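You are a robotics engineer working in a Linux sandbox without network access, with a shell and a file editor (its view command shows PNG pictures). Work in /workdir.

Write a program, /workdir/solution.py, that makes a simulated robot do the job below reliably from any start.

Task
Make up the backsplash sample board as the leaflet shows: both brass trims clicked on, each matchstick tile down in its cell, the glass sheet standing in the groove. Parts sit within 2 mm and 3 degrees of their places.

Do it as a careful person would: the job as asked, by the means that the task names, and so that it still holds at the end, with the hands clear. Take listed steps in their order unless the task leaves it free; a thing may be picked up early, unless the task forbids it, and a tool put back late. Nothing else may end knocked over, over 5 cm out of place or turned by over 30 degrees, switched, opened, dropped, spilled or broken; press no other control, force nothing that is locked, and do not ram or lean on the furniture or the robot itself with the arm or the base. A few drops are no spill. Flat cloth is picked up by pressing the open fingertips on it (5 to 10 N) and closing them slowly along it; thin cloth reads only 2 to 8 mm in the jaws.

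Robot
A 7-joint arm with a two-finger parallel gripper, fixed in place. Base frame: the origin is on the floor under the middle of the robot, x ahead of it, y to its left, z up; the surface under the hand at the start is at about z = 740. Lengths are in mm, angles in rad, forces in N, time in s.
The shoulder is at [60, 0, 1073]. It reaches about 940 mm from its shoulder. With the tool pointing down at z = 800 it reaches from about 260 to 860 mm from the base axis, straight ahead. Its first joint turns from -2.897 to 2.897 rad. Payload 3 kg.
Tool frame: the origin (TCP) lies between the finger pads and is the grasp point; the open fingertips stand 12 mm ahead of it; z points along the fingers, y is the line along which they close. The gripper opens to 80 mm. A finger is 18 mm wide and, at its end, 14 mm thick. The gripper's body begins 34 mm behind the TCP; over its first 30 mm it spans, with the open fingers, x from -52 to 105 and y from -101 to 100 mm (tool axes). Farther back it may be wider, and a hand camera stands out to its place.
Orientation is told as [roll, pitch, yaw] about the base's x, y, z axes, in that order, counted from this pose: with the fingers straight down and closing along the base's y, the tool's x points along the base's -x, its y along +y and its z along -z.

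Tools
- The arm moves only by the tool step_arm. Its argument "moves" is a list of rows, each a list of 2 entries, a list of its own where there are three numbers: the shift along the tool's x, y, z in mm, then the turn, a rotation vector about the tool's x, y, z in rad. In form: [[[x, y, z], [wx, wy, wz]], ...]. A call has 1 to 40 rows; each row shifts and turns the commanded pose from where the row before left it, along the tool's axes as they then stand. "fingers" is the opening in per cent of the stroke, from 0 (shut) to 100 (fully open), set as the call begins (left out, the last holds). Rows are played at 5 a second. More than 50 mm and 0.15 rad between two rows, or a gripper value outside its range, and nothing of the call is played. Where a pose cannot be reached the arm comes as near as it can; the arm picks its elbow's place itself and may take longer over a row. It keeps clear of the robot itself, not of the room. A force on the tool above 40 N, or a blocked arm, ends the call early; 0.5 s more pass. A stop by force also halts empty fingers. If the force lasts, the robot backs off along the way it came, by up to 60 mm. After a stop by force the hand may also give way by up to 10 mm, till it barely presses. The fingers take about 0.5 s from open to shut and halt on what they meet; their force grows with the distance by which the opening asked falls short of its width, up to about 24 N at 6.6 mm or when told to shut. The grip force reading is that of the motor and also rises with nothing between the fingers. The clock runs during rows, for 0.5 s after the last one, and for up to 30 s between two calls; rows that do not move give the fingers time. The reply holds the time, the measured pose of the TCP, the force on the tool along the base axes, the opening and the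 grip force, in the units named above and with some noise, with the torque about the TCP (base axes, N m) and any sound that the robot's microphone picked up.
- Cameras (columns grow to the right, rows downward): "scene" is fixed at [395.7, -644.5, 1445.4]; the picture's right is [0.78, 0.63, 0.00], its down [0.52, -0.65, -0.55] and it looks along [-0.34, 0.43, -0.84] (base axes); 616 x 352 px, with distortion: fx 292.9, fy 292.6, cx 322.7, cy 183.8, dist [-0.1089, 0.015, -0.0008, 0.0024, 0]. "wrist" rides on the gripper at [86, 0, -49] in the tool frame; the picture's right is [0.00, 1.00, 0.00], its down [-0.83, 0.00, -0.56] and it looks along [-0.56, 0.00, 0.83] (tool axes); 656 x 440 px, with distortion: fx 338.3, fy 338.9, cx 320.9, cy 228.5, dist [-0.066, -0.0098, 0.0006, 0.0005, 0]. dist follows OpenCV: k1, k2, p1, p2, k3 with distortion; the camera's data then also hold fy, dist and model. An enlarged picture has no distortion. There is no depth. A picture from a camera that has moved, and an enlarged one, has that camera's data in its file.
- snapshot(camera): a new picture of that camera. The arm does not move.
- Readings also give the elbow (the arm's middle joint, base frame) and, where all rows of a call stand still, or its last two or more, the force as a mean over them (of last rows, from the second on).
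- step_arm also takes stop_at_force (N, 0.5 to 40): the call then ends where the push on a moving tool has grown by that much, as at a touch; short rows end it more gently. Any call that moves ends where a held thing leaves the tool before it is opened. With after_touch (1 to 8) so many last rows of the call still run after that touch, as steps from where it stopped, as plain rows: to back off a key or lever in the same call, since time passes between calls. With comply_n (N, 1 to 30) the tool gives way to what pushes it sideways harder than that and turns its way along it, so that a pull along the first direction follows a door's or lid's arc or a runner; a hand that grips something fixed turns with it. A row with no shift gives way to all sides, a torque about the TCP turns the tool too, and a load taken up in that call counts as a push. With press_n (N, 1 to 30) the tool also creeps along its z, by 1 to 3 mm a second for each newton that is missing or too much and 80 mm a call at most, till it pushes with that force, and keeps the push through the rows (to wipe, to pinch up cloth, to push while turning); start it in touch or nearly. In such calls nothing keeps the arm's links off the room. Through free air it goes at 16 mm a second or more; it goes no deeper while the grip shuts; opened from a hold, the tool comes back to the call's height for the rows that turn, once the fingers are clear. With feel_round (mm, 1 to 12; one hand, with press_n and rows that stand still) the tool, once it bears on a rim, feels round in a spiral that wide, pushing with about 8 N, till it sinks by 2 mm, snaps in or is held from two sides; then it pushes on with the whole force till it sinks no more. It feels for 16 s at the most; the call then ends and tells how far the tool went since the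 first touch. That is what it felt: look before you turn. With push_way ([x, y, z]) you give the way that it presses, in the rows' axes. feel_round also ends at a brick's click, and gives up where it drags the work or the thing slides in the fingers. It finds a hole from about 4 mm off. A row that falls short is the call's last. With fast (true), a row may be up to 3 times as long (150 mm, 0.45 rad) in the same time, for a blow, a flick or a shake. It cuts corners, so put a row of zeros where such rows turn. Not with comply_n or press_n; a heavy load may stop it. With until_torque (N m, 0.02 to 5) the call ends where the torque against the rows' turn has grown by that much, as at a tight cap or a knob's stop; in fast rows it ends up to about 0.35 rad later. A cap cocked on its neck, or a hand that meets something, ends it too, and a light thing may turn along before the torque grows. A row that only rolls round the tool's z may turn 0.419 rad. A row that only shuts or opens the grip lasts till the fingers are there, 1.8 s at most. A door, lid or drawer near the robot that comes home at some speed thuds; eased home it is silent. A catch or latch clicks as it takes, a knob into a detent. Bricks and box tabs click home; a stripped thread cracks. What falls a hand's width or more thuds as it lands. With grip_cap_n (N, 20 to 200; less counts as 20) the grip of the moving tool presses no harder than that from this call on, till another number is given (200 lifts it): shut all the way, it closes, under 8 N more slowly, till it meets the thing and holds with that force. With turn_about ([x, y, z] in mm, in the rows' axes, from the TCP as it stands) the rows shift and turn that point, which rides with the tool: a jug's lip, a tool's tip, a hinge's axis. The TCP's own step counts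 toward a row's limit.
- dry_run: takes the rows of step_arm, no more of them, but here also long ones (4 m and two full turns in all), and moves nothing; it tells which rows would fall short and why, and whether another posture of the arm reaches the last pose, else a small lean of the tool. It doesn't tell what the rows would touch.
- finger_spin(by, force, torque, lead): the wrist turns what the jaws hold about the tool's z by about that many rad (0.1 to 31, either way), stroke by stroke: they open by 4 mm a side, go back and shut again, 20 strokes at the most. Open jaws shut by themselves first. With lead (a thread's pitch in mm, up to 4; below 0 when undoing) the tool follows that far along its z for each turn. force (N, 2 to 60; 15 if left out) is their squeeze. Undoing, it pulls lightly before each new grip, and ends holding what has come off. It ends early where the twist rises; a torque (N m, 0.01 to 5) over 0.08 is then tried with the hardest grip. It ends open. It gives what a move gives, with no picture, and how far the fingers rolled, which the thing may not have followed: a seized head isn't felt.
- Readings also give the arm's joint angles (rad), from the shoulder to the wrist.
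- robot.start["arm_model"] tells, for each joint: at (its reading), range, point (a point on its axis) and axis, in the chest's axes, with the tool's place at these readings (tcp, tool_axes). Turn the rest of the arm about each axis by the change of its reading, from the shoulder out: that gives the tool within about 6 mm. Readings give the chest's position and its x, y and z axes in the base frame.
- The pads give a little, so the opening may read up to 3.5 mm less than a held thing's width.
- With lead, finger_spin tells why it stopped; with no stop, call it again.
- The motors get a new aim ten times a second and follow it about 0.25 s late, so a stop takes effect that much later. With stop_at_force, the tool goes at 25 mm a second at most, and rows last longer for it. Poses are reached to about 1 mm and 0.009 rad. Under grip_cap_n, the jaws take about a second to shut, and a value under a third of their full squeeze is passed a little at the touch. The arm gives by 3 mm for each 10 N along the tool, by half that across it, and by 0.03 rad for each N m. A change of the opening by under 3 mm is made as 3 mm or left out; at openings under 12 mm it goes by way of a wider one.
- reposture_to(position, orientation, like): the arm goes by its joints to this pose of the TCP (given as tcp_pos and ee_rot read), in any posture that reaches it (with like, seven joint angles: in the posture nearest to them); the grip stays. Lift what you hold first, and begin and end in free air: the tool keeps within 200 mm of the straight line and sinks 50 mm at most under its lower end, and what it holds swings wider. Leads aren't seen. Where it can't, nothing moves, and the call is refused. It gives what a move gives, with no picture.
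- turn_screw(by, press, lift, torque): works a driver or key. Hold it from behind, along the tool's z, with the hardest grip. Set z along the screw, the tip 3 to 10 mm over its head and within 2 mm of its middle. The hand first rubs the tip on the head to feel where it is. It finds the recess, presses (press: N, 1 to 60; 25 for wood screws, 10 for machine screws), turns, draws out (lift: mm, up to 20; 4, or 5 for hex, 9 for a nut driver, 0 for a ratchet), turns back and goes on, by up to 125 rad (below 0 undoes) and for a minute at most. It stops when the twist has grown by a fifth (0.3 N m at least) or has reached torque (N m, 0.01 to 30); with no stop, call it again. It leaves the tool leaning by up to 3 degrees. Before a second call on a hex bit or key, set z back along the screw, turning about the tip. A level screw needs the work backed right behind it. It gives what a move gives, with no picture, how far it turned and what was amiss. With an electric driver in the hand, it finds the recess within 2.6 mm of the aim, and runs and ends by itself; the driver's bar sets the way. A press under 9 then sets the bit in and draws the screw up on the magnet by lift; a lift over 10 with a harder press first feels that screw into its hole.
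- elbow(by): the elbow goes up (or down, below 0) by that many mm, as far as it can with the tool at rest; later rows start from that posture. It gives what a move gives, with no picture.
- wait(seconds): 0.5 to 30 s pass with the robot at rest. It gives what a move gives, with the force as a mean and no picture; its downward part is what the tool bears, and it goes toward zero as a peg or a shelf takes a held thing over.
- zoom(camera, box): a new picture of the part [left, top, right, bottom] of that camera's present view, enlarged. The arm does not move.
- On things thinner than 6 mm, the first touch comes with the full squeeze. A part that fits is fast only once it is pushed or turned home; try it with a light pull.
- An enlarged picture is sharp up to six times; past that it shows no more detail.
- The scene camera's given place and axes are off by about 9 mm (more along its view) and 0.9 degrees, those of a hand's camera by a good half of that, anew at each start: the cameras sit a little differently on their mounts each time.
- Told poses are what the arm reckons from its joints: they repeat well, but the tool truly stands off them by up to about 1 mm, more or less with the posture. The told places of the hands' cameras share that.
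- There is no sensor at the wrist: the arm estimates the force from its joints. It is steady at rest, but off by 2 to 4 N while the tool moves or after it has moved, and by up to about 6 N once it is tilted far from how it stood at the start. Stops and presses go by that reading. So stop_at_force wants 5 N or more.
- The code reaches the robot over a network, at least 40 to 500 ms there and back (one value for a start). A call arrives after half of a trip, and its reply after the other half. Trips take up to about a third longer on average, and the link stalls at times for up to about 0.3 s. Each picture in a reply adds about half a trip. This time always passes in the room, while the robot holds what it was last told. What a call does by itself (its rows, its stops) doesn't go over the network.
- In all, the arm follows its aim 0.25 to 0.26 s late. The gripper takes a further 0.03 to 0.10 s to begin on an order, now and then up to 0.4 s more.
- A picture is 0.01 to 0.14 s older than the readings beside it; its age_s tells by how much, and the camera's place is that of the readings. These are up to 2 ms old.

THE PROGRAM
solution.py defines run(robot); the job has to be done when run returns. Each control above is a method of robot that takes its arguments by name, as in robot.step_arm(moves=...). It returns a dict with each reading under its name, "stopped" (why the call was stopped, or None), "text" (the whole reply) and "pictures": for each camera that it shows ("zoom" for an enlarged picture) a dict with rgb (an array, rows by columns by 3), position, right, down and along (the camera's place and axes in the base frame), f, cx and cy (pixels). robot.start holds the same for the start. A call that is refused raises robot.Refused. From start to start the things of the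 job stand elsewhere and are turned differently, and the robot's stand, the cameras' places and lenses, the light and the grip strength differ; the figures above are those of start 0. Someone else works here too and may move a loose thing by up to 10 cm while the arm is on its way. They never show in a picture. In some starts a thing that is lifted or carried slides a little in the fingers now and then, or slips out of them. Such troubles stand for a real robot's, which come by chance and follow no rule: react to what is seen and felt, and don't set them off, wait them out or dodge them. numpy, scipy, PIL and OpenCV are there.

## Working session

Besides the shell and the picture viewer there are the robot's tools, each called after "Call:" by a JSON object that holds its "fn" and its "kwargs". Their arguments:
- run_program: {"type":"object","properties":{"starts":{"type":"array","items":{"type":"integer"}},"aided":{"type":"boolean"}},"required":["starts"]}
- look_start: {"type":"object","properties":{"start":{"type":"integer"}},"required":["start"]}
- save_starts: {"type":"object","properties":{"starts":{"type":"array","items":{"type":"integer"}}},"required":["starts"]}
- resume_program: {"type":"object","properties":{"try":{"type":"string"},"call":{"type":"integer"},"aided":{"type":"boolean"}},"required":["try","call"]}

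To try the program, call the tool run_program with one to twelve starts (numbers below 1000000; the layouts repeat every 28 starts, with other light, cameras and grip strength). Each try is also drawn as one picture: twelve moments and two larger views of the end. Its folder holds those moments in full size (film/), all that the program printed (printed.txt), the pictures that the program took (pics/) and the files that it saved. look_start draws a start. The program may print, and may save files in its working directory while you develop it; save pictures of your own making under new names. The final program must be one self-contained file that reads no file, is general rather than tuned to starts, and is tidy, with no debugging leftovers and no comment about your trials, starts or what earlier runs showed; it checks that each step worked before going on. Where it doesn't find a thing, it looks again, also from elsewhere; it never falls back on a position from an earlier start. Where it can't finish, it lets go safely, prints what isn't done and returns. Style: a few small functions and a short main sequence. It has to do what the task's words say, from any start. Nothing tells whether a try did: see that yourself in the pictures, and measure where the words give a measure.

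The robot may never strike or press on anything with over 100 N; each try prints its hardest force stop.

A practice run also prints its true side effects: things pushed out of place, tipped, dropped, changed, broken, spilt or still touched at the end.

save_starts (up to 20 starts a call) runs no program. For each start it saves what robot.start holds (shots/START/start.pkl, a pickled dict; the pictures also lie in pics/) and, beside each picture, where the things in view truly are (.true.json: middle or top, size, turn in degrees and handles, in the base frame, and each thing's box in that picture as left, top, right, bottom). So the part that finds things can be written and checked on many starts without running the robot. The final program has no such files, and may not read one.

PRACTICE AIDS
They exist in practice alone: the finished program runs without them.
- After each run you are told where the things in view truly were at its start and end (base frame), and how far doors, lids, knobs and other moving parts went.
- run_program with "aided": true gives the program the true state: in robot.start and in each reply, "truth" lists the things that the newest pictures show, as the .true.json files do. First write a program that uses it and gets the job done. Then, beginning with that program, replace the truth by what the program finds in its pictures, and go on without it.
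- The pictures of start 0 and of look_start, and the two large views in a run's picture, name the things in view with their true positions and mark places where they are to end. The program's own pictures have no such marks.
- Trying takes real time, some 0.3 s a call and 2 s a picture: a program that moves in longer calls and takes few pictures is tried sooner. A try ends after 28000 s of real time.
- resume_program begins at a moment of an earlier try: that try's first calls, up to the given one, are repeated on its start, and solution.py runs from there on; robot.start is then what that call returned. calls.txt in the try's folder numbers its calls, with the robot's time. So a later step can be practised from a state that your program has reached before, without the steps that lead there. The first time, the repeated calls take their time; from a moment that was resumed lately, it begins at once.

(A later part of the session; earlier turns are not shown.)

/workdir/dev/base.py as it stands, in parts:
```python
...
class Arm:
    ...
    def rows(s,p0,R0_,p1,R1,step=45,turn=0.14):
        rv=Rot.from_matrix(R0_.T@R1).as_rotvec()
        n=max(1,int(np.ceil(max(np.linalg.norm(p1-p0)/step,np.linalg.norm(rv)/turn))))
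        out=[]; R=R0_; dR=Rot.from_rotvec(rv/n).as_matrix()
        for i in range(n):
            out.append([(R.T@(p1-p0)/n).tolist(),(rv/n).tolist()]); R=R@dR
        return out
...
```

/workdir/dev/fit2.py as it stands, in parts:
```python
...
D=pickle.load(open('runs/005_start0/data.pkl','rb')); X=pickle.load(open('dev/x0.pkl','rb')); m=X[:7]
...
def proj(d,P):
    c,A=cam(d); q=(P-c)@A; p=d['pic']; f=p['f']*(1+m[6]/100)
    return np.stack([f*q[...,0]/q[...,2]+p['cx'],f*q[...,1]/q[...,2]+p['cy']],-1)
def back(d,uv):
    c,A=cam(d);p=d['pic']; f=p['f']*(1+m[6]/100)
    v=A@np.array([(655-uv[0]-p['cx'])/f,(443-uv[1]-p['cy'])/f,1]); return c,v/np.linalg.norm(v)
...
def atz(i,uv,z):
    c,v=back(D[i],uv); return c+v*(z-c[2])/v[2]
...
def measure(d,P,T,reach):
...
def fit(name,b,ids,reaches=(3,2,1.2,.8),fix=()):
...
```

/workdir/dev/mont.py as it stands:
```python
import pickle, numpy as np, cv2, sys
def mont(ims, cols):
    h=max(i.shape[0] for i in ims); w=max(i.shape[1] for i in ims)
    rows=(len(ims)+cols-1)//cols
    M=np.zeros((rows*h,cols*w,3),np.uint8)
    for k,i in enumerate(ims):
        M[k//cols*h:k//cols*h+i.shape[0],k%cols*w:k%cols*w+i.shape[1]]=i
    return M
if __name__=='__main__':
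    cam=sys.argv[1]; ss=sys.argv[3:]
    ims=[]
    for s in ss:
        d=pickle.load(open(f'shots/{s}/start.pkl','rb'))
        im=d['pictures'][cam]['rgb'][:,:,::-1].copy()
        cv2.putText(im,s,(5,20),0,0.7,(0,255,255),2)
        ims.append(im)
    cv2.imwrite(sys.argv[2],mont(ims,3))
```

View /workdir/v/a.png

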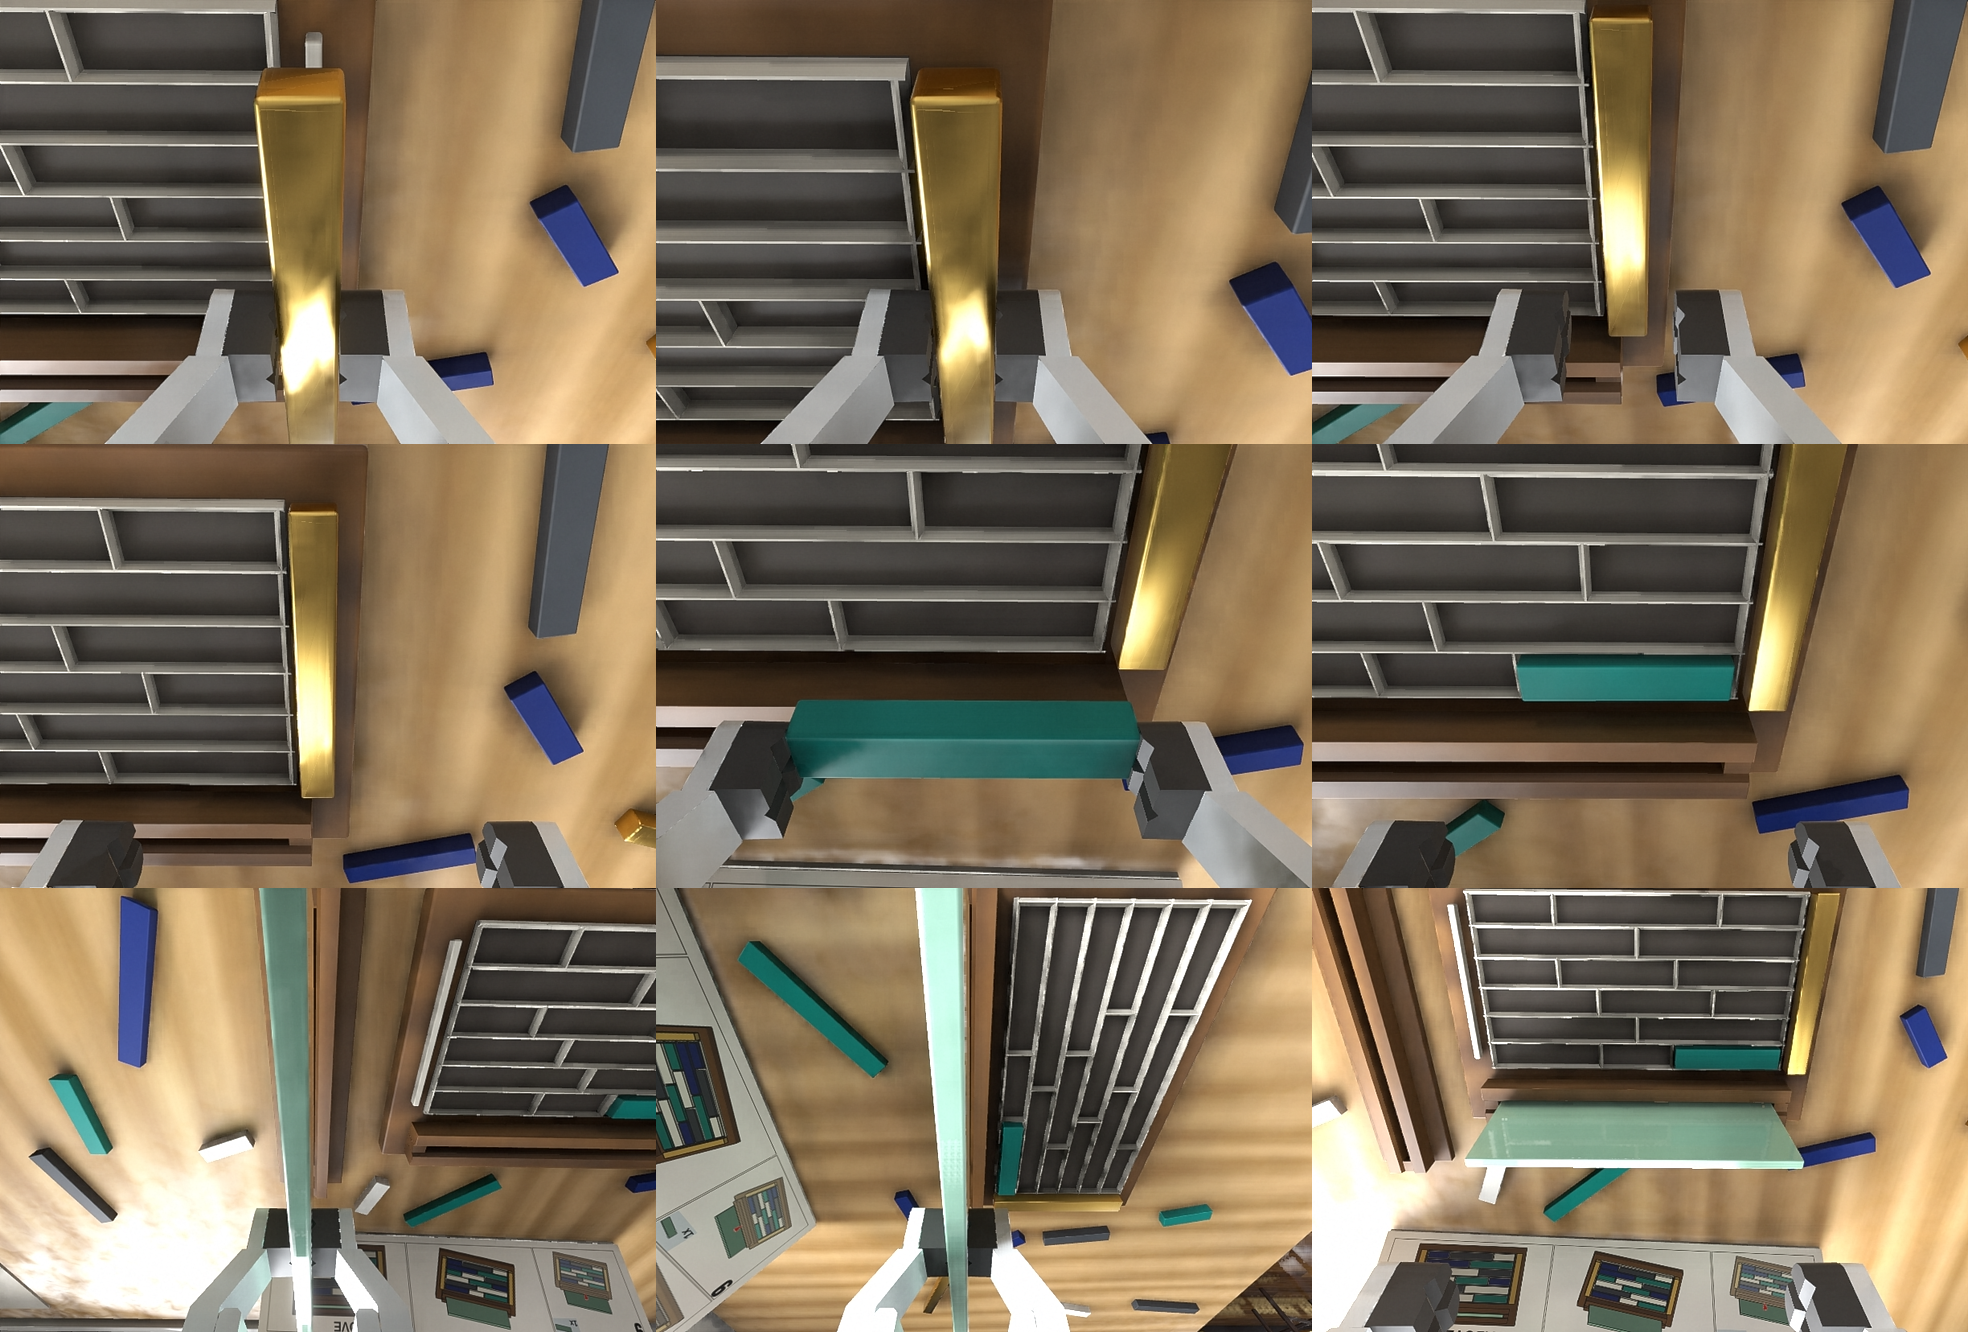

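```bash
cd /workdir; cat > dev/fit3.py <<'E'
import sys; sys.path.insert(0,'dev')
from fit2 import *
MA=np.array([[0,1,0],[-0.8270,0,-0.5622],[-0.5622,0,0.8270]]).T; MP=np.array([85.9,0.1,-49.35])
def tool(d):
    p=d['pic'];A=np.c_[p['right'],p['down'],p['along']]; R=A@MA.T; return p['position']-R@MP,R
def pts(g,w):
    xf,th,zt,y0,sl=g;P=[];T=[]
    for s in (1,-1):
        for z in np.linspace(-5,9,8): P.append([xf,y0+s*(w/2+th+sl*(zt-z)),z]);T.append([0,0,1])
        for y in np.linspace(2,7.5,6): P.append([xf,y0+s*(w/2+y),zt]);T.append([0,1,0])
    return np.array(P),np.array(T,float)
g=np.array([9,9.3,12,0,0.])
for reach in (2,1,.7):
    obs=[]
    for d in D[15:]:
        o,R=tool(d);P,T=pts(g,d['state']['width']); obs.append(measure(d,P@R.T+o,T@R.T,reach))
    def f(g):
        out=[]
        for d,(ok,n,q,sc) in zip(D[15:],obs):
            o,R=tool(d);P,T=pts(g,d['state']['width']); out.append((np.sum((proj(d,P@R.T+o)-q)*n,1)/sc)[ok])
        return out
    g=least_squares(lambda g:np.concatenate(f(g)),g,loss='cauchy',f_scale=.2).x; print(g.round(3).tolist(),[np.median(abs(r)).round(2) for r in f(g)])
print(f(g)[0])
# outer outline of the finger
d=D[18];o,R=tool(d)
for uv in [(903-656,1185-888),(893-656,1056-888),(1150-656,1185-888),(1168-656,1056-888),(960-656,966-888)]:
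    c,v=back(d,uv); c=R.T@(c-o); v=R.T@v; print(c+v*(g[0]-c[0])/v[0])
# slot ends
for i,uv in [(9,(400,1019-888)),(9,(400,1066-888)),(9,(375,1066-888)),(9,(432,1066-888)),(3,(1195-656,389))]: print(atz(i,uv,776.3))
print(fit('slot',[666,0,7,202,776.2,776.3,0],[0,1,2,3,4,6,9],fix=(4,5)))
E
python3 dev/fit3.py
```

```text
[7.929, 9.332, 13.773, 0.046, 0.003] [np.float64(0.05), np.float64(0.29), np.float64(0.03), np.float64(1.01)]
[7.901, 9.369, 13.562, 0.045, 0.001] [np.float64(0.04), np.float64(0.11), np.float64(0.04), np.float64(0.92)]
[7.805, 9.421, 13.551, 0.04, 0.001] [np.float64(0.04), np.float64(0.09), np.float64(0.07), np.float64(0.01)]
[ 0.01  0.01  0.01  0.   -0.02 -0.01 -0.01 -0.26  0.04  0.05  0.02  0.04 -0.01 -0.05 -0.02  0.25  0.44  0.45  0.46  0.49  0.5   0.47]
[ 7.81 13.32  9.37]
[ 7.81 13.17 -5.89]
[  7.81 -14.19   9.3 ]
[  7.81 -13.55  -5.93]
[  7.81   6.47 -14.42]
[666.29 102.78 776.3 ]
[666.51 112.68 776.3 ]
[669.59 112.73 776.3 ]
[662.58 112.61 776.3 ]
[ 666.03 -101.73  776.3 ]
slot [666.01   0.04   6.59 203.28 776.2  776.3   -0.02] 0.13 330
[666.01   0.04   6.59 203.28 776.2  776.3   -0.02]
```

```bash
cd /workdir; mkdir -p src; cat > src/a_core.py <<'E'
"""Make up the backsplash sample board: two brass trims, sixteen tiles and a glass sheet.

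Lengths are in mm. A pose is a 4 x 4 matrix. The hand's frame has its origin at the TCP, z up
along the fingers, y along their stroke and the camera on its -x side. The board's frame has its
origin in the middle of the cells' floor, x toward the groove and z up. A part's frame has its
origin in the part's middle, x along its length and z up.
"""
import itertools
from dataclasses import dataclass

import cv2
import numpy as np
from scipy import ndimage
from scipy.optimize import least_squares
from scipy.spatial.transform import Rotation

# The leaflet's rows in its order, from the groove forward; each from left to right, with the
# tiles' lengths in cell units.
ROWS = (
    (("teal", 3), ("white", 2), ("blue", 3)),
    (("white", 4), ("grey", 4)),
    (("blue", 2), ("teal", 3), ("white", 3)),
    (("grey", 3), ("white", 3), ("teal", 2)),
    (("teal", 4), ("blue", 4)),
    (("white", 2), ("grey", 4), ("blue", 2)),
)

# The kit.
CELL_UNIT, ROW_PITCH, JOINT = 26.0, 19.0, 4.0
RIB_PROFILE = np.array([[1.6, 0.0], [1.6, 2.1], [0.0, 5.4]])
CELL_FLOOR = 21.0
TILE_WIDTH, TILE_HEIGHT = 15.0, 10.0
TRIM_SIZE, TRIM_Y, TRIM_TOP = (114.5, 13.8, 12.0), 114.4, 11.6
GLASS_SIZE, GROOVE_X, GROOVE_FLOOR, RACK_FLOOR = (200.0, 6.0, 90.0), 82.8, 0.0, 8.0

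# The robot.
SURFACE_Z = 740.0
SHOULDER = np.array([60.0, 0.0, 1073.0])
TOOL_AXES = np.diag([-1.0, 1.0, -1.0])
TIP, PAD_FRONT, PAD_THICKNESS, STROKE = 12.4, 8.8, 9.35, 80.0
CAMERA_MOUNT = np.array([[0, 0.8270, 0.5622, -85.9], [1, 0, 0, 0.1], [0, 0.5622, -0.8270, 49.35], [0, 0, 0, 1]])
WHOLE_PICTURE = (0, 0, 656, 440)
STILL = [[0, 0, 0], [0, 0, 0]]


class Trouble(Exception):
    """A step could not be done."""


# ---------------------------------------------------------------- poses

def pose(x=0.0, y=0.0, z=0.0, yaw=0.0, pitch=0.0, roll=0.0):
    m = np.eye(4)
    m[:3, :3] = Rotation.from_euler("xyz", [roll, pitch, yaw]).as_matrix()
    m[:3, 3] = x, y, z
    return m


def twist(v):
    """The pose of a shift v[:3] and a rotation vector v[3:6]."""
    m = pose(*v[:3])
    m[:3, :3] = Rotation.from_rotvec(v[3:6]).as_matrix()
    return m


def untwist(m):
    return np.r_[m[:3, 3], Rotation.from_matrix(m[:3, :3]).as_rotvec()]


def apply(m, points):
    return np.asarray(points, float) @ m[:3, :3].T + m[:3, 3]


def between(a, b):
    """Pose b as seen from pose a."""
    return np.linalg.solve(a, b)


def raised(m, height):
    return pose(z=height) @ m


def wrap(angle, middle=0.0, period=2 * np.pi):
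    return (angle - middle + period / 2) % period - period / 2 + middle


def yaw_of(m):
    return np.arctan2(m[1, 0] - m[0, 1], m[0, 0] + m[1, 1])


def polar(m):
    """Distance and bearing of a pose from the shoulder's axis."""
    x, y = m[:2, 3] - SHOULDER[:2]
    return np.hypot(x, y), np.arctan2(y, x)


def at_polar(distance, bearing, z, yaw=0.0):
    return pose(SHOULDER[0], yaw=bearing) @ pose(distance, 0, z, yaw)


def wrist_turn(hand):
    """The hand's yaw against its bearing, on the branch that the last joint covers."""
    return wrap(yaw_of(hand) - polar(hand)[1], 0.7)


# ---------------------------------------------------------------- the arm

class Arm:
    """Keeps the commanded pose of the hand and turns goals into rows."""

    def __init__(self, robot):
        self.robot, self.reading = robot, robot.start
        self.aim = self.measured

    @property
    def measured(self):
        roll, pitch, yaw = self.reading["ee_rot"]
        return pose(*self.reading["tcp_pos"], yaw, pitch, roll)

    @property
    def width(self):
        return self.reading["width"]

    def follow(self, path, settle=0, **options):
        """Run through the poses; False if the arm was stopped on the way."""
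        path = list(path) + [path[-1]] * settle
        for first in range(0, len(path), 40):
            leg = [self.aim] + path[first:first + 40]
            steps = [untwist(between(a, b)).reshape(2, 3) @ TOOL_AXES for a, b in zip(leg, leg[1:])]
            self.reading = self.robot.step_arm(moves=np.round(steps, 6).tolist(), **options)
            if self.reading["stopped"]:
                self.aim = self.stopping_point(leg)
                return False
            self.aim = leg[-1]
        return True

    def stopping_point(self, leg):
        """Where the commanded pose is left after a stop: on the leg, beside the measured pose."""
        poses = [m for a, b in zip(leg, leg[1:]) for m in line(a, b, 0.2)]
        gaps = [np.linalg.norm(untwist(between(m, self.measured)) * [1, 1, 1, 50, 50, 50]) for m in poses]
        return poses[np.argmin(gaps)] if min(gaps) < 2.5 else self.measured

    def move(self, goal, step=40.0, **options):
        return self.follow(line(self.aim, goal, step), **options)

    def travel(self, goal, height, **options):
        """Rise to the height, swing round the base and come down on the goal."""
        start = raised(self.aim, max(0.0, height - self.aim[2, 3]))
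        end = raised(goal, max(0.0, height - goal[2, 3]))
        return self.follow(line(self.aim, start, 30) + swing(start, end) + line(end, goal, 30), **options)

    def fingers(self, width):
        self.follow([self.aim], fingers=100 * min(width, STROKE) / STROKE)


def line(a, b, step):
    change = untwist(between(a, b))
    count = int(np.ceil(max(np.linalg.norm(change[:3]) / step, np.linalg.norm(change[3:]) / 0.13, 1e-9)))
    return [a @ twist(change * k / count) for k in range(1, count + 1)]


def swing(a, b):
    """Poses from a to b along an arc round the base, the wrist turning the way its range allows."""
    def split(m):
        upright = at_polar(*polar(m), m[2, 3], wrist_turn(m))
        return np.r_[polar(m), m[2, 3], wrist_turn(m), untwist(between(upright, m))[3:]]

    start, change = split(a), split(b) - split(a)
    length = np.linalg.norm(change[:3] * [1, max(polar(a)[0], polar(b)[0]), 1])
    turn = np.linalg.norm(np.r_[change[1] + change[3], change[4:]])
    count = int(np.ceil(max(length / 45, turn / 0.13, 1e-9)))
    values = [start + change * k / count for k in range(1, count + 1)]
    return [at_polar(*v[:4]) @ twist(np.r_[0, 0, 0, v[4:]]) for v in values]


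# ---------------------------------------------------------------- pictures and edge fitting

class View:
    """An enlarged picture of the wrist camera. The correction is that of the camera's mount
    (six values) and focal length (one)."""

    def __init__(self, picture, correction):
        self.picture, self.correction = picture, correction
        self.rgb = picture["rgb"].astype(np.float32)
        self.told = np.eye(4)
        self.told[:3] = np.column_stack([picture[k] for k in ("right", "down", "along", "position")])
        self.hand = self.told @ np.linalg.inv(CAMERA_MOUNT)

    @property
    def camera(self):
        return self.told @ twist(self.correction)

    def project(self, points):
        seen = apply(np.linalg.inv(self.camera), points)
        focal = self.picture["f"] * (1 + self.correction[6])
        return focal * seen[..., :2] / np.maximum(seen[..., 2:], 1.0) + [self.picture["cx"], self.picture["cy"]]

    def sample(self, pixels):
        """Colours at the pixels, nan outside the picture."""
        grid = np.clip(pixels, -9, 9999).reshape(len(pixels), -1, 2).astype(np.float32)
        colours = cv2.remap(self.rgb, grid, None, cv2.INTER_LINEAR, borderValue=(np.nan,) * 3)
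        return colours.reshape(pixels.shape[:-1] + (3,))

    def behind_fingers(self, points, width):
        """Which points the fingers may hide at this opening."""
        eye = between(self.hand, self.camera)[:3, 3]
        rays = apply(np.linalg.inv(self.hand), points) - eye
        hit = eye + rays * (-PAD_FRONT - eye[0]) / np.maximum(rays[..., :1], 1e-6)
        rise, side = hit[..., 2] + TIP, np.abs(hit[..., 1]) - width / 2
        return (rise > -1.5) & (side > -0.2 * width / 2) & (side < 17 + 1.2 * np.maximum(rise - 14, 0))

    def plan(self, plane, xs, ys, width=STROKE):
        """The picture laid flat on a plane: rows along xs, columns along ys, nan where unseen."""
        points = apply(plane, np.stack(np.meshgrid(xs, ys, [0.0], indexing="ij"), -1)[:, :, 0])
        colours = self.sample(self.project(points))
        colours[self.behind_fingers(points, width)] = np.nan
        return colours


def edge(start, end, count, contrast=0):
    """Samples on an edge: place, direction, and 1 if it is brighter on its right, 0 if unknown."""
    start, end = np.asarray(start, float), np.asarray(end, float)
    direction = (end - start) / np.linalg.norm(end - start)
    return np.c_[np.linspace(start, end, count), np.tile(np.r_[direction, contrast], (count, 1))]


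def box_edges(size, eye, middle=(0, 0, 0), top_only=False):
    """The edges of a box that show from the eye."""
    half, found = np.asarray(size) / 2, []
    for axis, signs in itertools.product(range(3), itertools.product((1, -1), repeat=2)):
        corner = np.insert(signs, axis, 0)
        if np.any(corner * (eye - middle) > half) and (corner[2] == 1 or not top_only):
            reach = np.eye(3)[axis] * (half[axis] - min(2.5, half[axis] / 2))
            count = 12 if half[axis] > 15 else 2 if axis == 2 else 6
            found.append(edge(middle + corner * half - reach, middle + corner * half + reach, count))
    return np.vstack(found)


class EdgeScan:
    """The picture's contrast across each sample of a model's edges."""

    def __init__(self, view, edges, at, reach):
        self.view, self.at = view, at
        points = apply(at, edges[:, :3])
        pixels = view.project(points)
        along = view.project(apply(at, edges[:, :3] + edges[:, 3:6])) - pixels
        along /= np.linalg.norm(along, axis=1, keepdims=True) + 1e-9
        normals = along[:, ::-1] * [-1, 1]
        scales = view.picture["f"] / np.linalg.norm(points - view.camera[:3, 3], axis=1)
        self.steps = np.arange(-reach, reach + 0.01, 0.1)
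        across = pixels[:, None] + self.steps[:, None] * (scales[:, None] * normals)[:, None]
        strips = np.mean([view.sample(across + k * along[:, None]) for k in (-2, -1, 0, 1, 2)], axis=0)
        blur = max(2.0, 9.0 / np.median(scales))
        slopes = ndimage.gaussian_filter1d(np.sqrt(strips), blur, axis=1, order=1) * blur * 2.5
        signed = np.maximum(edges[:, 6:] * slopes.sum(2) / np.sqrt(3), 0)
        contrast = np.where(edges[:, 6:] == 0, np.linalg.norm(slopes, axis=2), signed)
        keep = np.isfinite(contrast[:, len(self.steps) // 2])
        self.contrast, self.points = np.nan_to_num(contrast[keep]), edges[keep, :3]
        self.pixels, self.normals = pixels[keep], (normals / scales[:, None])[keep]

    def shifts(self, at):
        """How far each sample moves across its edge, in mm, with the model at another pose."""
        return np.sum((self.view.project(apply(at, self.points)) - self.pixels) * self.normals, axis=1)

    def gradient(self, motions):
        return np.column_stack([self.shifts(self.at @ twist(m)) for m in motions])

    def search(self, motions, reach):
        """The pose, of a grid of them along three motions, with most contrast under its edges."""
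        values = np.linspace(-reach, reach, 21)
        grid = np.array(list(itertools.product(values, repeat=3)))
        strength = ndimage.gaussian_filter1d(self.contrast / (self.contrast + 2.0), max(1.0, reach / 2), axis=1)
        index = np.rint((grid @ self.gradient(motions).T - self.steps[0]) * 10).astype(int)
        scores = strength[np.arange(len(strength)), np.clip(index, 0, len(self.steps) - 1)].sum(1)
        return self.at @ twist(grid[np.argmax(scores)] @ motions)

    def peaks(self, window):
        """For each sample, where the nearest clear edge lies and whether there is one."""
        c = self.contrast
        tops = np.zeros_like(c)
        tops[:, 1:-1] = c[:, 1:-1] * ((c[:, 1:-1] > c[:, :-2]) & (c[:, 1:-1] >= c[:, 2:]))
        tops *= (tops > 0.35) * (np.abs(self.steps) <= window) / (1 + (self.steps / window * 2) ** 2)
        return self.steps[np.argmax(tops, axis=1)], tops.max(1) > 0


def motions(names, lever):
    """Unit motions by name (x, y, z, and roll, pitch, yaw as r, p, w): 1 mm at the lever's end."""
    return np.diag([1, 1, 1] + [1 / lever] * 3)[["xyzrpw".index(n) for n in names]]


def align(view, outline, at, lever, reach=0.0, search="xyw", refine="xyw"):
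    """Fit a model to the picture. outline(eye) gives its edges. Returns the pose and the share of
    the edges that the picture bears out."""
    def scan(span):
        return EdgeScan(view, outline(between(at, view.camera)[:3, 3]), at, span)

    if len(scan(1.0).points) < 12:
        return at, 0.0
    while reach >= 2.0:
        at = scan(2.2 * reach).search(motions(search, lever), reach)
        reach /= 3
    for window in (1.2, 0.7):
        edges, free = scan(3.0), motions(refine, lever)
        offsets, found = edges.peaks(window)
        gradient = edges.gradient(free)[found]
        fit = least_squares(lambda v: np.r_[gradient @ v - offsets[found], 0.15 * v], np.zeros(len(free)),
                            loss="cauchy", f_scale=0.25)
        at = at @ twist(fit.x @ free)
    return at, support(view, outline, at)


def support(view, outline, at, tolerance=0.6):
    edges = EdgeScan(view, outline(between(at, view.camera)[:3, 3]), at, 3.0)
    return edges.peaks(tolerance)[1].mean() if len(edges.points) >= 12 else 0.0


# ---------------------------------------------------------------- the board and the camera

def cells():
    """Colour, middle (x, y) and length of each tile's cell, in the leaflet's order."""
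    for index, row in enumerate(ROWS):
        left = 4 * CELL_UNIT
        for colour, units in row:
            length = units * CELL_UNIT
            yield colour, np.array([(2.5 - index) * ROW_PITCH, left - length / 2]), length
            left -= length


def cell_edges(eye, middle, length):
    """The outline of an empty cell's dark floor between its white ribs."""
    found = []
    for out in np.array([[1, 0], [0, 1], [-1, 0], [0, -1]]):
        way = np.array([-out[1], out[0]])
        half = np.array([ROW_PITCH, length]) / 2
        distances = np.abs(out) @ half - RIB_PROFILE[:, 0]
        eye_out = (eye[:2] - middle) @ out
        inmost = np.argmin((distances - eye_out) / (eye[2] - RIB_PROFILE[:, 1]))
        centre, z = middle + out * distances[inmost], RIB_PROFILE[inmost, 1]
        reach = np.abs(way) @ half - 7.5
        found.append(edge([*(centre - way * reach), z], [*(centre + way * reach), z], 4 if out[1] else 6, 1))
    return np.vstack(found)


def grid_edges(eye):
    return np.vstack([cell_edges(eye, middle, length) for _, middle, length in cells()])


def pad_edges(width):
    """The rims of the dark pads, in the hand's frame."""
    found = []
    for side in (1, -1):
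        rim, inner = side * (width / 2 + PAD_THICKNESS), side * (width / 2 + 2)
        found.append(edge([-PAD_FRONT, rim, -2 + 7 * side], [-PAD_FRONT, rim, -2 - 7 * side], 10, -1))
        found.append(edge([-PAD_FRONT, inner, -TIP], [-PAD_FRONT, rim - side * 1.5, -TIP], 8))
    return np.vstack(found)


def log_colours(colours):
    """Log brightness, blueness and greenness."""
    r, g, b = np.moveaxis(np.log(colours + 8.0), -1, 0)
    return np.stack([(r + g + b) / 3, b - r, g - 0.7 * r - 0.3 * b], axis=-1)


def spot_board(view):
    """The board's rough pose, from its dark frame and grey middle on the light table."""
    xs, ys = np.arange(100.0, 1000, 4), np.arange(-800.0, 800, 4)
    image = log_colours(view.plan(pose(z=SURFACE_Z + CELL_FLOOR), xs, ys))[..., :2]
    image = np.where(np.isfinite(image), image, np.nanmedian(image, axis=(0, 1))).astype(np.float32)
    spots = np.stack(np.meshgrid(*[np.arange(-160.0, 161, 4)] * 2, [0.0], indexing="ij"), -1)[:, :, 0]
    best = (0.0, None)
    for yaw in np.radians(np.arange(-88, 90, 4)):
        x, y, _ = np.moveaxis(apply(pose(yaw=-yaw), spots), -1, 0)
        frame, grid = (abs(x - 16) < 86) & (abs(y) < 128), (abs(x) < 58) & (abs(y) < 105)
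        template = np.dstack([-0.7 * frame, 0.7 * grid]).astype(np.float32)
        scores = cv2.matchTemplate(image, template, cv2.TM_CCOEFF_NORMED)
        i, j = np.unravel_index(np.argmax(scores), scores.shape)
        if scores[i, j] > best[0]:
            best = (scores[i, j], pose(xs[i] + 160, ys[j] + 160, SURFACE_Z + CELL_FLOOR, yaw))
    return best[1] if best[0] > 0.55 else None


def facing(target, distance, pitch=0.0):
    """The hand's pose that puts the target in the middle of the picture, the hand turned like it."""
    hand = target @ pose(pitch=pitch)
    return hand @ pose(*-apply(CAMERA_MOUNT, [0, 0, distance]))


def solve_camera(views, boards, pads_view, pads, width):
    """The camera's correction and the board's pose that agree best with all the views."""
    scans = [EdgeScan(v, grid_edges(between(b, v.camera)[:3, 3]), b, 3.0) for v, b in zip(views, boards)]
    scans.append(EdgeScan(pads_view, pad_edges(width), pads, 3.0))
    peaks = [scan.peaks(0.8) for scan in scans]
    units = np.r_[1, 1, 1, 0.003, 0.003, 0.003, 0.002, 1, 1, 1, 0.01]
    level = pose(*boards[0][:3, 3], yaw_of(boards[0]))

    def misfit(values):
        pads_view.correction[:] = values[:7] * units[:7]
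        models = [level @ pose(*values[7:] * units[7:])] * len(views) + [pads_view.hand]
        weights = [1.0] * len(views) + [2.0]
        errors = [w * (s.shifts(m) - offsets)[found] for s, m, w, (offsets, found) in zip(scans, models, weights, peaks)]
        return np.concatenate(errors + [0.05 * values[:6], 0.3 * values[6:7]])

    values = least_squares(misfit, np.zeros(11), loss="soft_l1", f_scale=0.3).x
    return level @ pose(*values[7:] * units[7:]), np.median(np.abs(misfit(values)))
E
cat > dev/t_board.py <<'E'
import sys,pickle,time; exec(open('src/a_core.py').read())
np.set_printoptions(precision=2,suppress=True,linewidth=150)
def undist(p):
    K=np.array([[p['f'],0,p['cx']],[0,p['fy'],p['cy']],[0,0,1]]); K2=K.copy();K2[1,1]=p['f']
    return dict(p,rgb=cv2.undistort(p['rgb'],K,p['dist'],None,K2))
for s in range(30):
    v=View(undist(pickle.load(open(f'shots/{s}/start.pkl','rb'))['pictures']['wrist']),np.zeros(7))
    t=time.time(); b=spot_board(v)
    pads,qp=align(v,lambda e:pad_edges(80),v.hand,50,10,'xyz','xyz')
    if b is None: print(s,None,between(v.hand,pads)[:3,3],qp); continue
    b2,q=align(v,grid_edges,b,100,10,refine='xyzw')
    print(s,b[:3,3],round(np.degrees(yaw_of(b))),b2[:3,3],round(np.degrees(yaw_of(b2)),1),round(q,2),'pads',between(v.hand,pads)[:3,3],round(qp,2),round(time.time()-t,1))
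E
python3 dev/t_board.py
```

```text
0 [836. 612. 761.] -60 [846.17 619.13 760.64] -55.8 0.1 pads [ 7.41  2.   -5.15] 0.67 0.4
1 [808. 232. 761.] -52 [810.04 243.15 760.77] -54.1 0.04 pads [  8.34 -13.31   1.23] 0.75 0.4
2 None [ 5.07 10.63 -6.75] 0.6388888888888888
3 None [10.07 11.12 -7.34] 0.5277777777777778
4 None [-3.48 -3.13  4.85] 0.6388888888888888
5 [572. -44. 761.] 0 [565.35 -37.88 766.47] 0.4 0.44 pads [12.05 -5.71 -0.92] 0.75 0.4
6 None [ 0.69 -9.6  10.78] 0.5625
7 [536.  -8. 761.] 0 [536.87   4.77 760.11] -0.3 0.76 pads [ 5.13 -1.5   5.82] 0.39 0.4
8 None [ 7.15  9.71 11.76] 0.35714285714285715
9 [572. -52. 761.] 0 [565.75 -55.2  764.33] 0.5 0.51 pads [ 10.78 -10.23   0.81] 0.5 0.3
10 None [4.71 9.97 8.35] 0.35294117647058826
11 None [ -6.72 -13.15   3.72] 0.6111111111111112
12 None [ 5.01  8.12 -5.21] 0.6666666666666666
13 None [-6.81 11.45 -3.18] 0.4166666666666667
14 None [-7.24 -5.87 -1.91] 0.5555555555555556
15 None [11.52 -6.68 -1.19] 0.5555555555555556
16 None [  5.8   12.99 -10.96] 0.8611111111111112
17 None [10.81  7.47  1.96] 0.6111111111111112
18 None [ 5.35 10.43 -5.79] 0.7222222222222222
19 None [ 2.91 -9.7  -5.39] 0.6944444444444444
20 None [-0.69 -5.55  3.89] 0.6388888888888888
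21 None [ 9.56  6.57 -9.75] 0.75
22 None [3.91 9.28 2.07] 0.6944444444444444
23 None [ -5.     0.73 -11.26] 0.3888888888888889
24 [536.   8. 761.] 0 [528.08   3.91 764.1 ] -0.2 0.8 pads [11.34  5.23 -7.01] 0.67 0.4
25 [584. -40. 761.] 0 [580.86 -51.66 763.62] 0.8 0.69 pads [10.64 -5.74  0.53] 0.53 0.4
26 None [-1.15 -7.93  5.28] 0.6111111111111112
27 None [ 5.2   5.23 -0.26] 0.7222222222222222
28 None [ 5.49 10.88  0.28] 0.75
29 [336. 112. 761.] -44 [340.73 103.43 761.66] -42.8 0.08 pads [-3.06 -1.32  6.08] 0.81 0.3
```

```bash
cd /workdir; sed -i 's/-2 - 7 \* side\], 10, -1))/-2 - 7 * side], 10, 1))/' src/a_core.py; cat > dev/t2.py <<'E'
exec(open('dev/t_board.py').read().split('for s in')[0]); sys.path.insert(0,'dev'); from mont import mont
ims=[]
for s in (0,3,13,22):
    v=View(undist(pickle.load(open(f'shots/{s}/start.pkl','rb'))['pictures']['wrist']),np.zeros(7))
    xs, ys = np.arange(300.0, 900, 2), np.arange(-400.0, 400, 2)
    c=v.plan(pose(z=761), xs, ys); L=np.nan_to_num(log_colours(c))
    ims+=[np.nan_to_num(c)[...,::-1].astype(np.uint8)]+[np.dstack([np.clip(x,0,255).astype(np.uint8)]*3) for x in ((L[...,0]-3)*100,(L[...,1]+1.2)*150,L[...,2]*500+128)]
cv2.imwrite('v/a.png',mont(ims,4))
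E
python3 dev/t2.py
```

```text
(no output)
```

View /workdir/v/a.png

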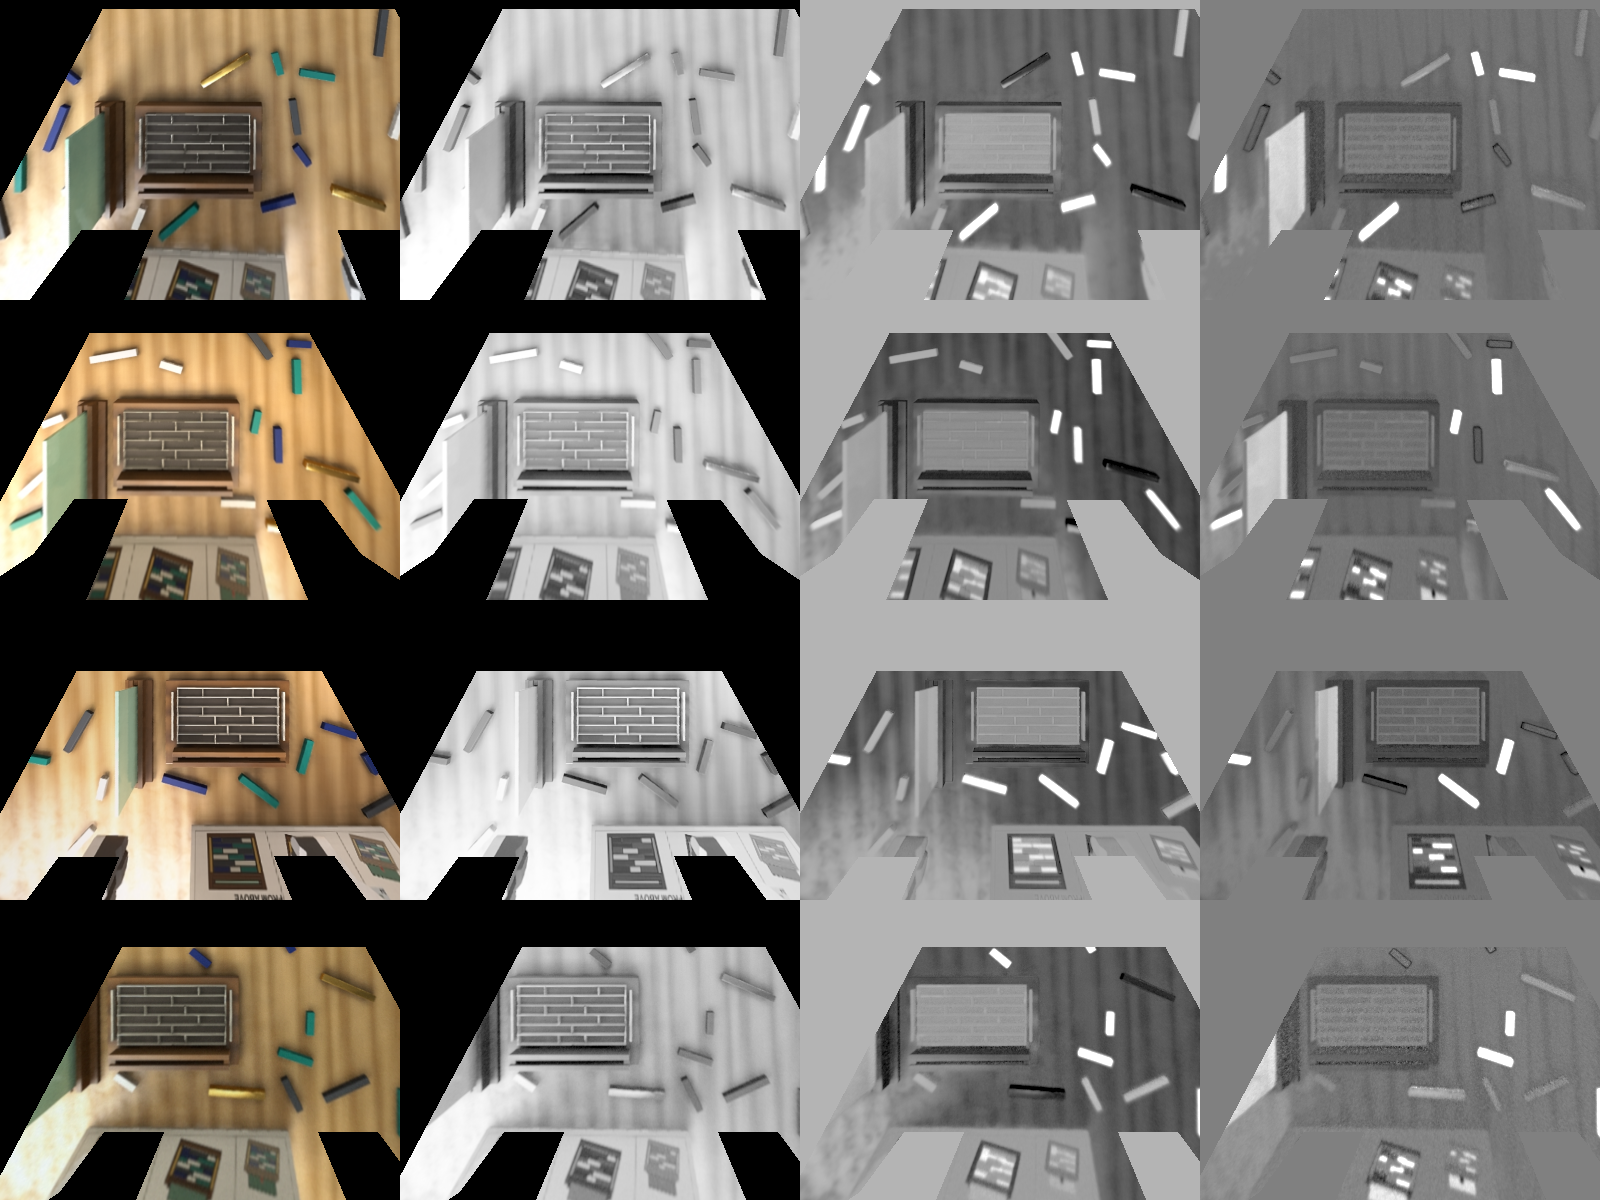

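```bash
cd /workdir; python3 - <<'E'
s=open('src/a_core.py').read()
a=s.index('def spot_board(view):'); b=s.index('def facing(')
s=s[:a]+'''def rectangles(mask, xs, ys):
    """Pose, length, width and filled share of the rectangle round each patch of a plan's mask."""
    step = xs[1] - xs[0]
    for contour in cv2.findContours(mask.astype(np.uint8), cv2.RETR_EXTERNAL, cv2.CHAIN_APPROX_NONE)[0]:
        (x, y), (a, b), angle = cv2.minAreaRect(contour[:, :, ::-1].copy())
        yaw = wrap(np.radians(angle + 90 * (b > a)), 0, np.pi)
        filled = cv2.contourArea(contour) / max(a * b, 1)
        yield pose(xs[0] + x * step, ys[0] + y * step, 0, yaw), (max(a, b) + 1) * step, (min(a, b) + 1) * step, filled


def spot_board(view):
    """Rough poses for the board: patches of its grid's size that lack the colour of wood."""
    xs, ys = np.arange(100.0, 1000, 2), np.arange(-800.0, 800, 2)
    blueness = log_colours(view.plan(pose(z=SURFACE_Z + CELL_FLOOR), xs, ys))[..., 1]
    for level in (-0.4, -0.3, -0.5, -0.2, -0.6):
        mask = cv2.morphologyEx((blueness > level).astype(np.uint8), cv2.MORPH_OPEN, np.ones((11, 11)))
        for at, length, width, filled in rectangles(mask, xs, ys):
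            if 195 < length < 250 and 102 < width < 135 and filled > 0.8:
                yield pose(*at[:2, 3], SURFACE_Z + CELL_FLOOR, wrap(yaw_of(at) + np.pi / 2, polar(at)[1], np.pi))


'''+s[b:]
open('src/a_core.py','w').write(s)
E
sed -i 's/b=spot_board(v)/b=next(spot_board(v),None)/' dev/t_board.py; python3 dev/t_board.py
```

```text
0 [587. -15. 761.] 0 [586.22  -6.15 757.96] -0.2 0.68 pads [ 4.22 -4.77 -2.66] 0.89 0.2
1 [ 441. -387.  761.] -45 [ 443.95 -380.23  765.37] -45.1 0.8 pads [ 0.64 -2.55  6.93] 0.89 0.2
2 [527. -14. 761.] 0 [529.56  -3.69 755.24] 0.4 0.53 pads [-2.72 -0.1  -7.5 ] 0.69 0.2
3 [579. -49. 761.] 0 [582.03 -49.79 756.53] -0.3 0.64 pads [ 2.1   0.56 -1.06] 0.89 0.2
4 None [ 6.1  -2.15 -3.25] 0.7222222222222222
5 None [3.38 4.79 4.89] 0.9166666666666666
6 [542. -49. 761.] 0 [534.84 -49.84 769.29] -0.0 0.72 pads [ 8.54 -9.01  5.48] 0.97 0.2
7 [537.  12. 761.] 0 [536.87   4.77 760.11] -0.3 0.76 pads [1.68 5.83 4.27] 0.89 0.2
8 [536.  54. 761.] 0 [536.44  52.69 758.49] 0.7 0.38 pads [ 7.78  0.48 -3.72] 0.92 0.2
9 [591. -61. 761.] 0 [585.01 -55.08 764.21] 0.4 0.76 pads [ 1.67 -4.91  7.02] 0.89 0.2
10 [578.   4. 761.] 0 [582.8   -0.49 754.74] -0.0 0.43 pads [ 7.63 -9.33  2.22] 0.33 0.2
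11 None [-0.2  -0.73 -1.92] 0.8888888888888888
12 [584.22  -9.65 761.  ] -1 [585.62  -0.84 756.04] -0.4 0.92 pads [-2.6  -1.79 -0.49] 0.86 0.2
13 [531.  54. 761.] 0 [533.87  56.53 749.14] -0.0 0.83 pads [-2.16  3.39 -6.88] 0.75 0.2
14 [593. -46. 761.] 0 [585.26 -47.66 768.83] 0.5 0.58 pads [-4.75  5.12 -6.05] 0.36 0.2
15 [534.  94. 761.] 0 [533.16 105.87 758.57] 0.0 0.75 pads [2.78 3.9  0.34] 0.89 0.2
16 [578.  56. 761.] 0 [579.14  52.27 759.01] -0.2 0.41 pads [-8.72  6.9   1.72] 0.72 0.2
17 None [10.09 11.21  2.25] 0.8888888888888888
18 [624. -54. 761.] 0 [624.64 -54.03 758.07] -0.2 0.72 pads [-4.81 -2.03  2.76] 0.86 0.2
19 None [-5.17  1.22  2.55] 0.9444444444444444
20 None [ 7.09 -5.28 -1.57] 0.75
21 [444.5 447.5 761. ] 45 [451.92 446.32 753.14] 44.9 0.74 pads [ 6.19 -0.79 -6.85] 0.92 0.2
22 [529. -58. 761.] 0 [526.95 -54.33 764.84] 0.2 0.66 pads [ 6.79 -8.96  0.03] 0.72 0.2
23 [536.  -9. 761.] 0 [540.19  -1.91 752.29] 0.2 0.57 pads [ 4.74  2.26 -2.05] 0.86 0.2
24 [532.   1. 761.] 0 [528.08   3.91 764.1 ] -0.2 0.8 pads [-5.39  4.27  5.64] 0.89 0.2
25 [583.13 -51.01 761.  ] 1 [580.89 -51.63 763.56] 0.8 0.69 pads [  8.13 -10.46   2.24] 0.69 0.2
26 [ 528. -106.  761.] 0 [ 525.48 -101.76  764.92] -0.5 0.8 pads [-4.31 -0.37  8.89] 0.78 0.2
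27 [581.  10. 761.] 0 [585.13  10.44 760.76] -0.9 0.18 pads [ 1.18 -2.83  2.9 ] 0.89 0.2
28 [589.27   0.32 761.  ] 1 [585.32   4.41 762.81] 0.6 0.8 pads [1.83 3.29 3.72] 0.89 0.2
29 [ 453.5 -378.5  761. ] -45 [ 453.21 -379.38  757.37] -45.0 0.79 pads [ 4.82 -1.46  0.6 ] 0.86 0.2
```

```bash
cd /workdir; cat > src/b_look.py <<'E'


class Camera:
    """The wrist camera: takes views and knows how its true mount differs from the told one."""

    def __init__(self, arm):
        self.arm, self.correction, self.offsets = arm, np.zeros(7), []
        self.last = View(arm.robot.start["pictures"]["wrist"], self.correction), arm.measured

    def look(self, points=None):
        """A picture of the whole field, or of the part that holds the points."""
        box = WHOLE_PICTURE
        if points is not None:
            whole = View(self.arm.robot.start["pictures"]["wrist"], self.correction)
            whole.told = self.arm.measured @ CAMERA_MOUNT
            pixels = whole.project(points)
            low = np.clip(pixels.min(0), 0, np.subtract(box[2:], 110))
            box = np.r_[low, np.clip(pixels.max(0), low + 110, box[2:])].round().tolist()
        picture = self.arm.robot.zoom(camera="wrist", box=list(box))["pictures"]["zoom"]
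        return View(picture, self.correction, self.arm.measured)


def corners(at, size):
    return apply(at, np.array(list(itertools.product((-0.5, 0.5), repeat=3))) * size)


def overlook(distance, bearing, yaw, height=450.0):
    """The hand's pose for a picture of the table from above."""
    hand = at_polar(distance, bearing, SURFACE_Z + height, yaw) @ pose(pitch=0.45)
    return hand @ pose(*-CAMERA_MOUNT[:3, 3])


def find_board(arm, camera):
    """Look over the table till the board's grid shows. Returns its pose and the view."""
    for bearing in (0.0, -0.7, 0.7, -1.4, 1.4):
        arm.travel(overlook(500, bearing, 0.0), SURFACE_Z + 250, settle=1, fingers=100)
        wide = camera.look()
        for guess in spot_board(wide):
            arm.travel(facing(guess, 330, 0.6), SURFACE_Z + 250, settle=2)
            view = camera.look(corners(guess, (170, 260, 0)))
            board, share = align(view, grid_edges, next(spot_board(view), guess), 100, 9, refine="xyzrpw")
            if share > 0.6:
                return board, view, wide
    raise Trouble("the board was not found")


def calibrate(arm, camera):
    """Find the board and, from views of it and of the pads, the camera's true mount."""
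    board, view, wide = find_board(arm, camera)
    views, boards, level = [view], [board], pose(*board[:3, 3], yaw_of(board))
    for distance, yaw in ((380, -1.4), (210, -1.4), (230, 0.0), (230, 1.57)):
        arm.travel(facing(level @ pose(yaw=yaw), distance), 0, settle=2)
        view = camera.look(corners(level, (150, 240, 0)))
        guess = next(spot_board(view), level)
        board, share = align(view, grid_edges, pose(*guess[:3, 3], yaw_of(level)), 100, 9, refine="xyzrpw")
        print("cal", share, board[:3, 3])
        if share > 0.5:
            views.append(view)
            boards.append(board)
    return level
E
python3 - <<'E'
s=open('/workdir/src/a_core.py').read()
s=s.replace('''    def __init__(self, picture, correction):
        self.picture, self.correction = picture, correction''','''    def __init__(self, picture, correction, reading=None):
        self.picture, self.correction, self.reading = picture, correction, reading''')
open('/workdir/src/a_core.py','w').write(s)
E
cat > dev/collect.py <<'E'

def run(robot):
    import pickle
    np.set_printoptions(precision=2,suppress=True,linewidth=150)
    arm=Arm(robot); camera=Camera(arm); log=[]
    look=camera.look
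    def rec(points=None):
        v=look(points); log.append((v.picture,arm.measured,arm.aim,arm.width)); return v
    camera.look=rec
    board=calibrate(arm,camera)
    camera.look(corners(arm.measured,(20,130,30)))
    for d in (50,30,10,-10,-30,-50):
        arm.travel(overlook(620,polar(board)[1]+np.radians(d),np.pi/2),1050,settle=1)
        print(untwist(between(arm.aim,arm.measured)),arm.reading['joint angles'])
        camera.look()
    pickle.dump((log,board),open('log.pkl','wb'))
    if abs(board[1,3])<12 and board[0,3]>570:
        arm.travel(board@pose(-100,0,2),950,fingers=0)
        for k in range(3): arm.move(arm.aim@pose(10),step=1,stop_at_force=12); print(arm.reading['tcp_pos'],arm.reading['force'],arm.reading['stopped'])
        arm.move(arm.aim@pose(-20,0,80))
E
cat src/a_core.py src/b_look.py dev/collect.py > solution.py
```

```text
(no output)
```

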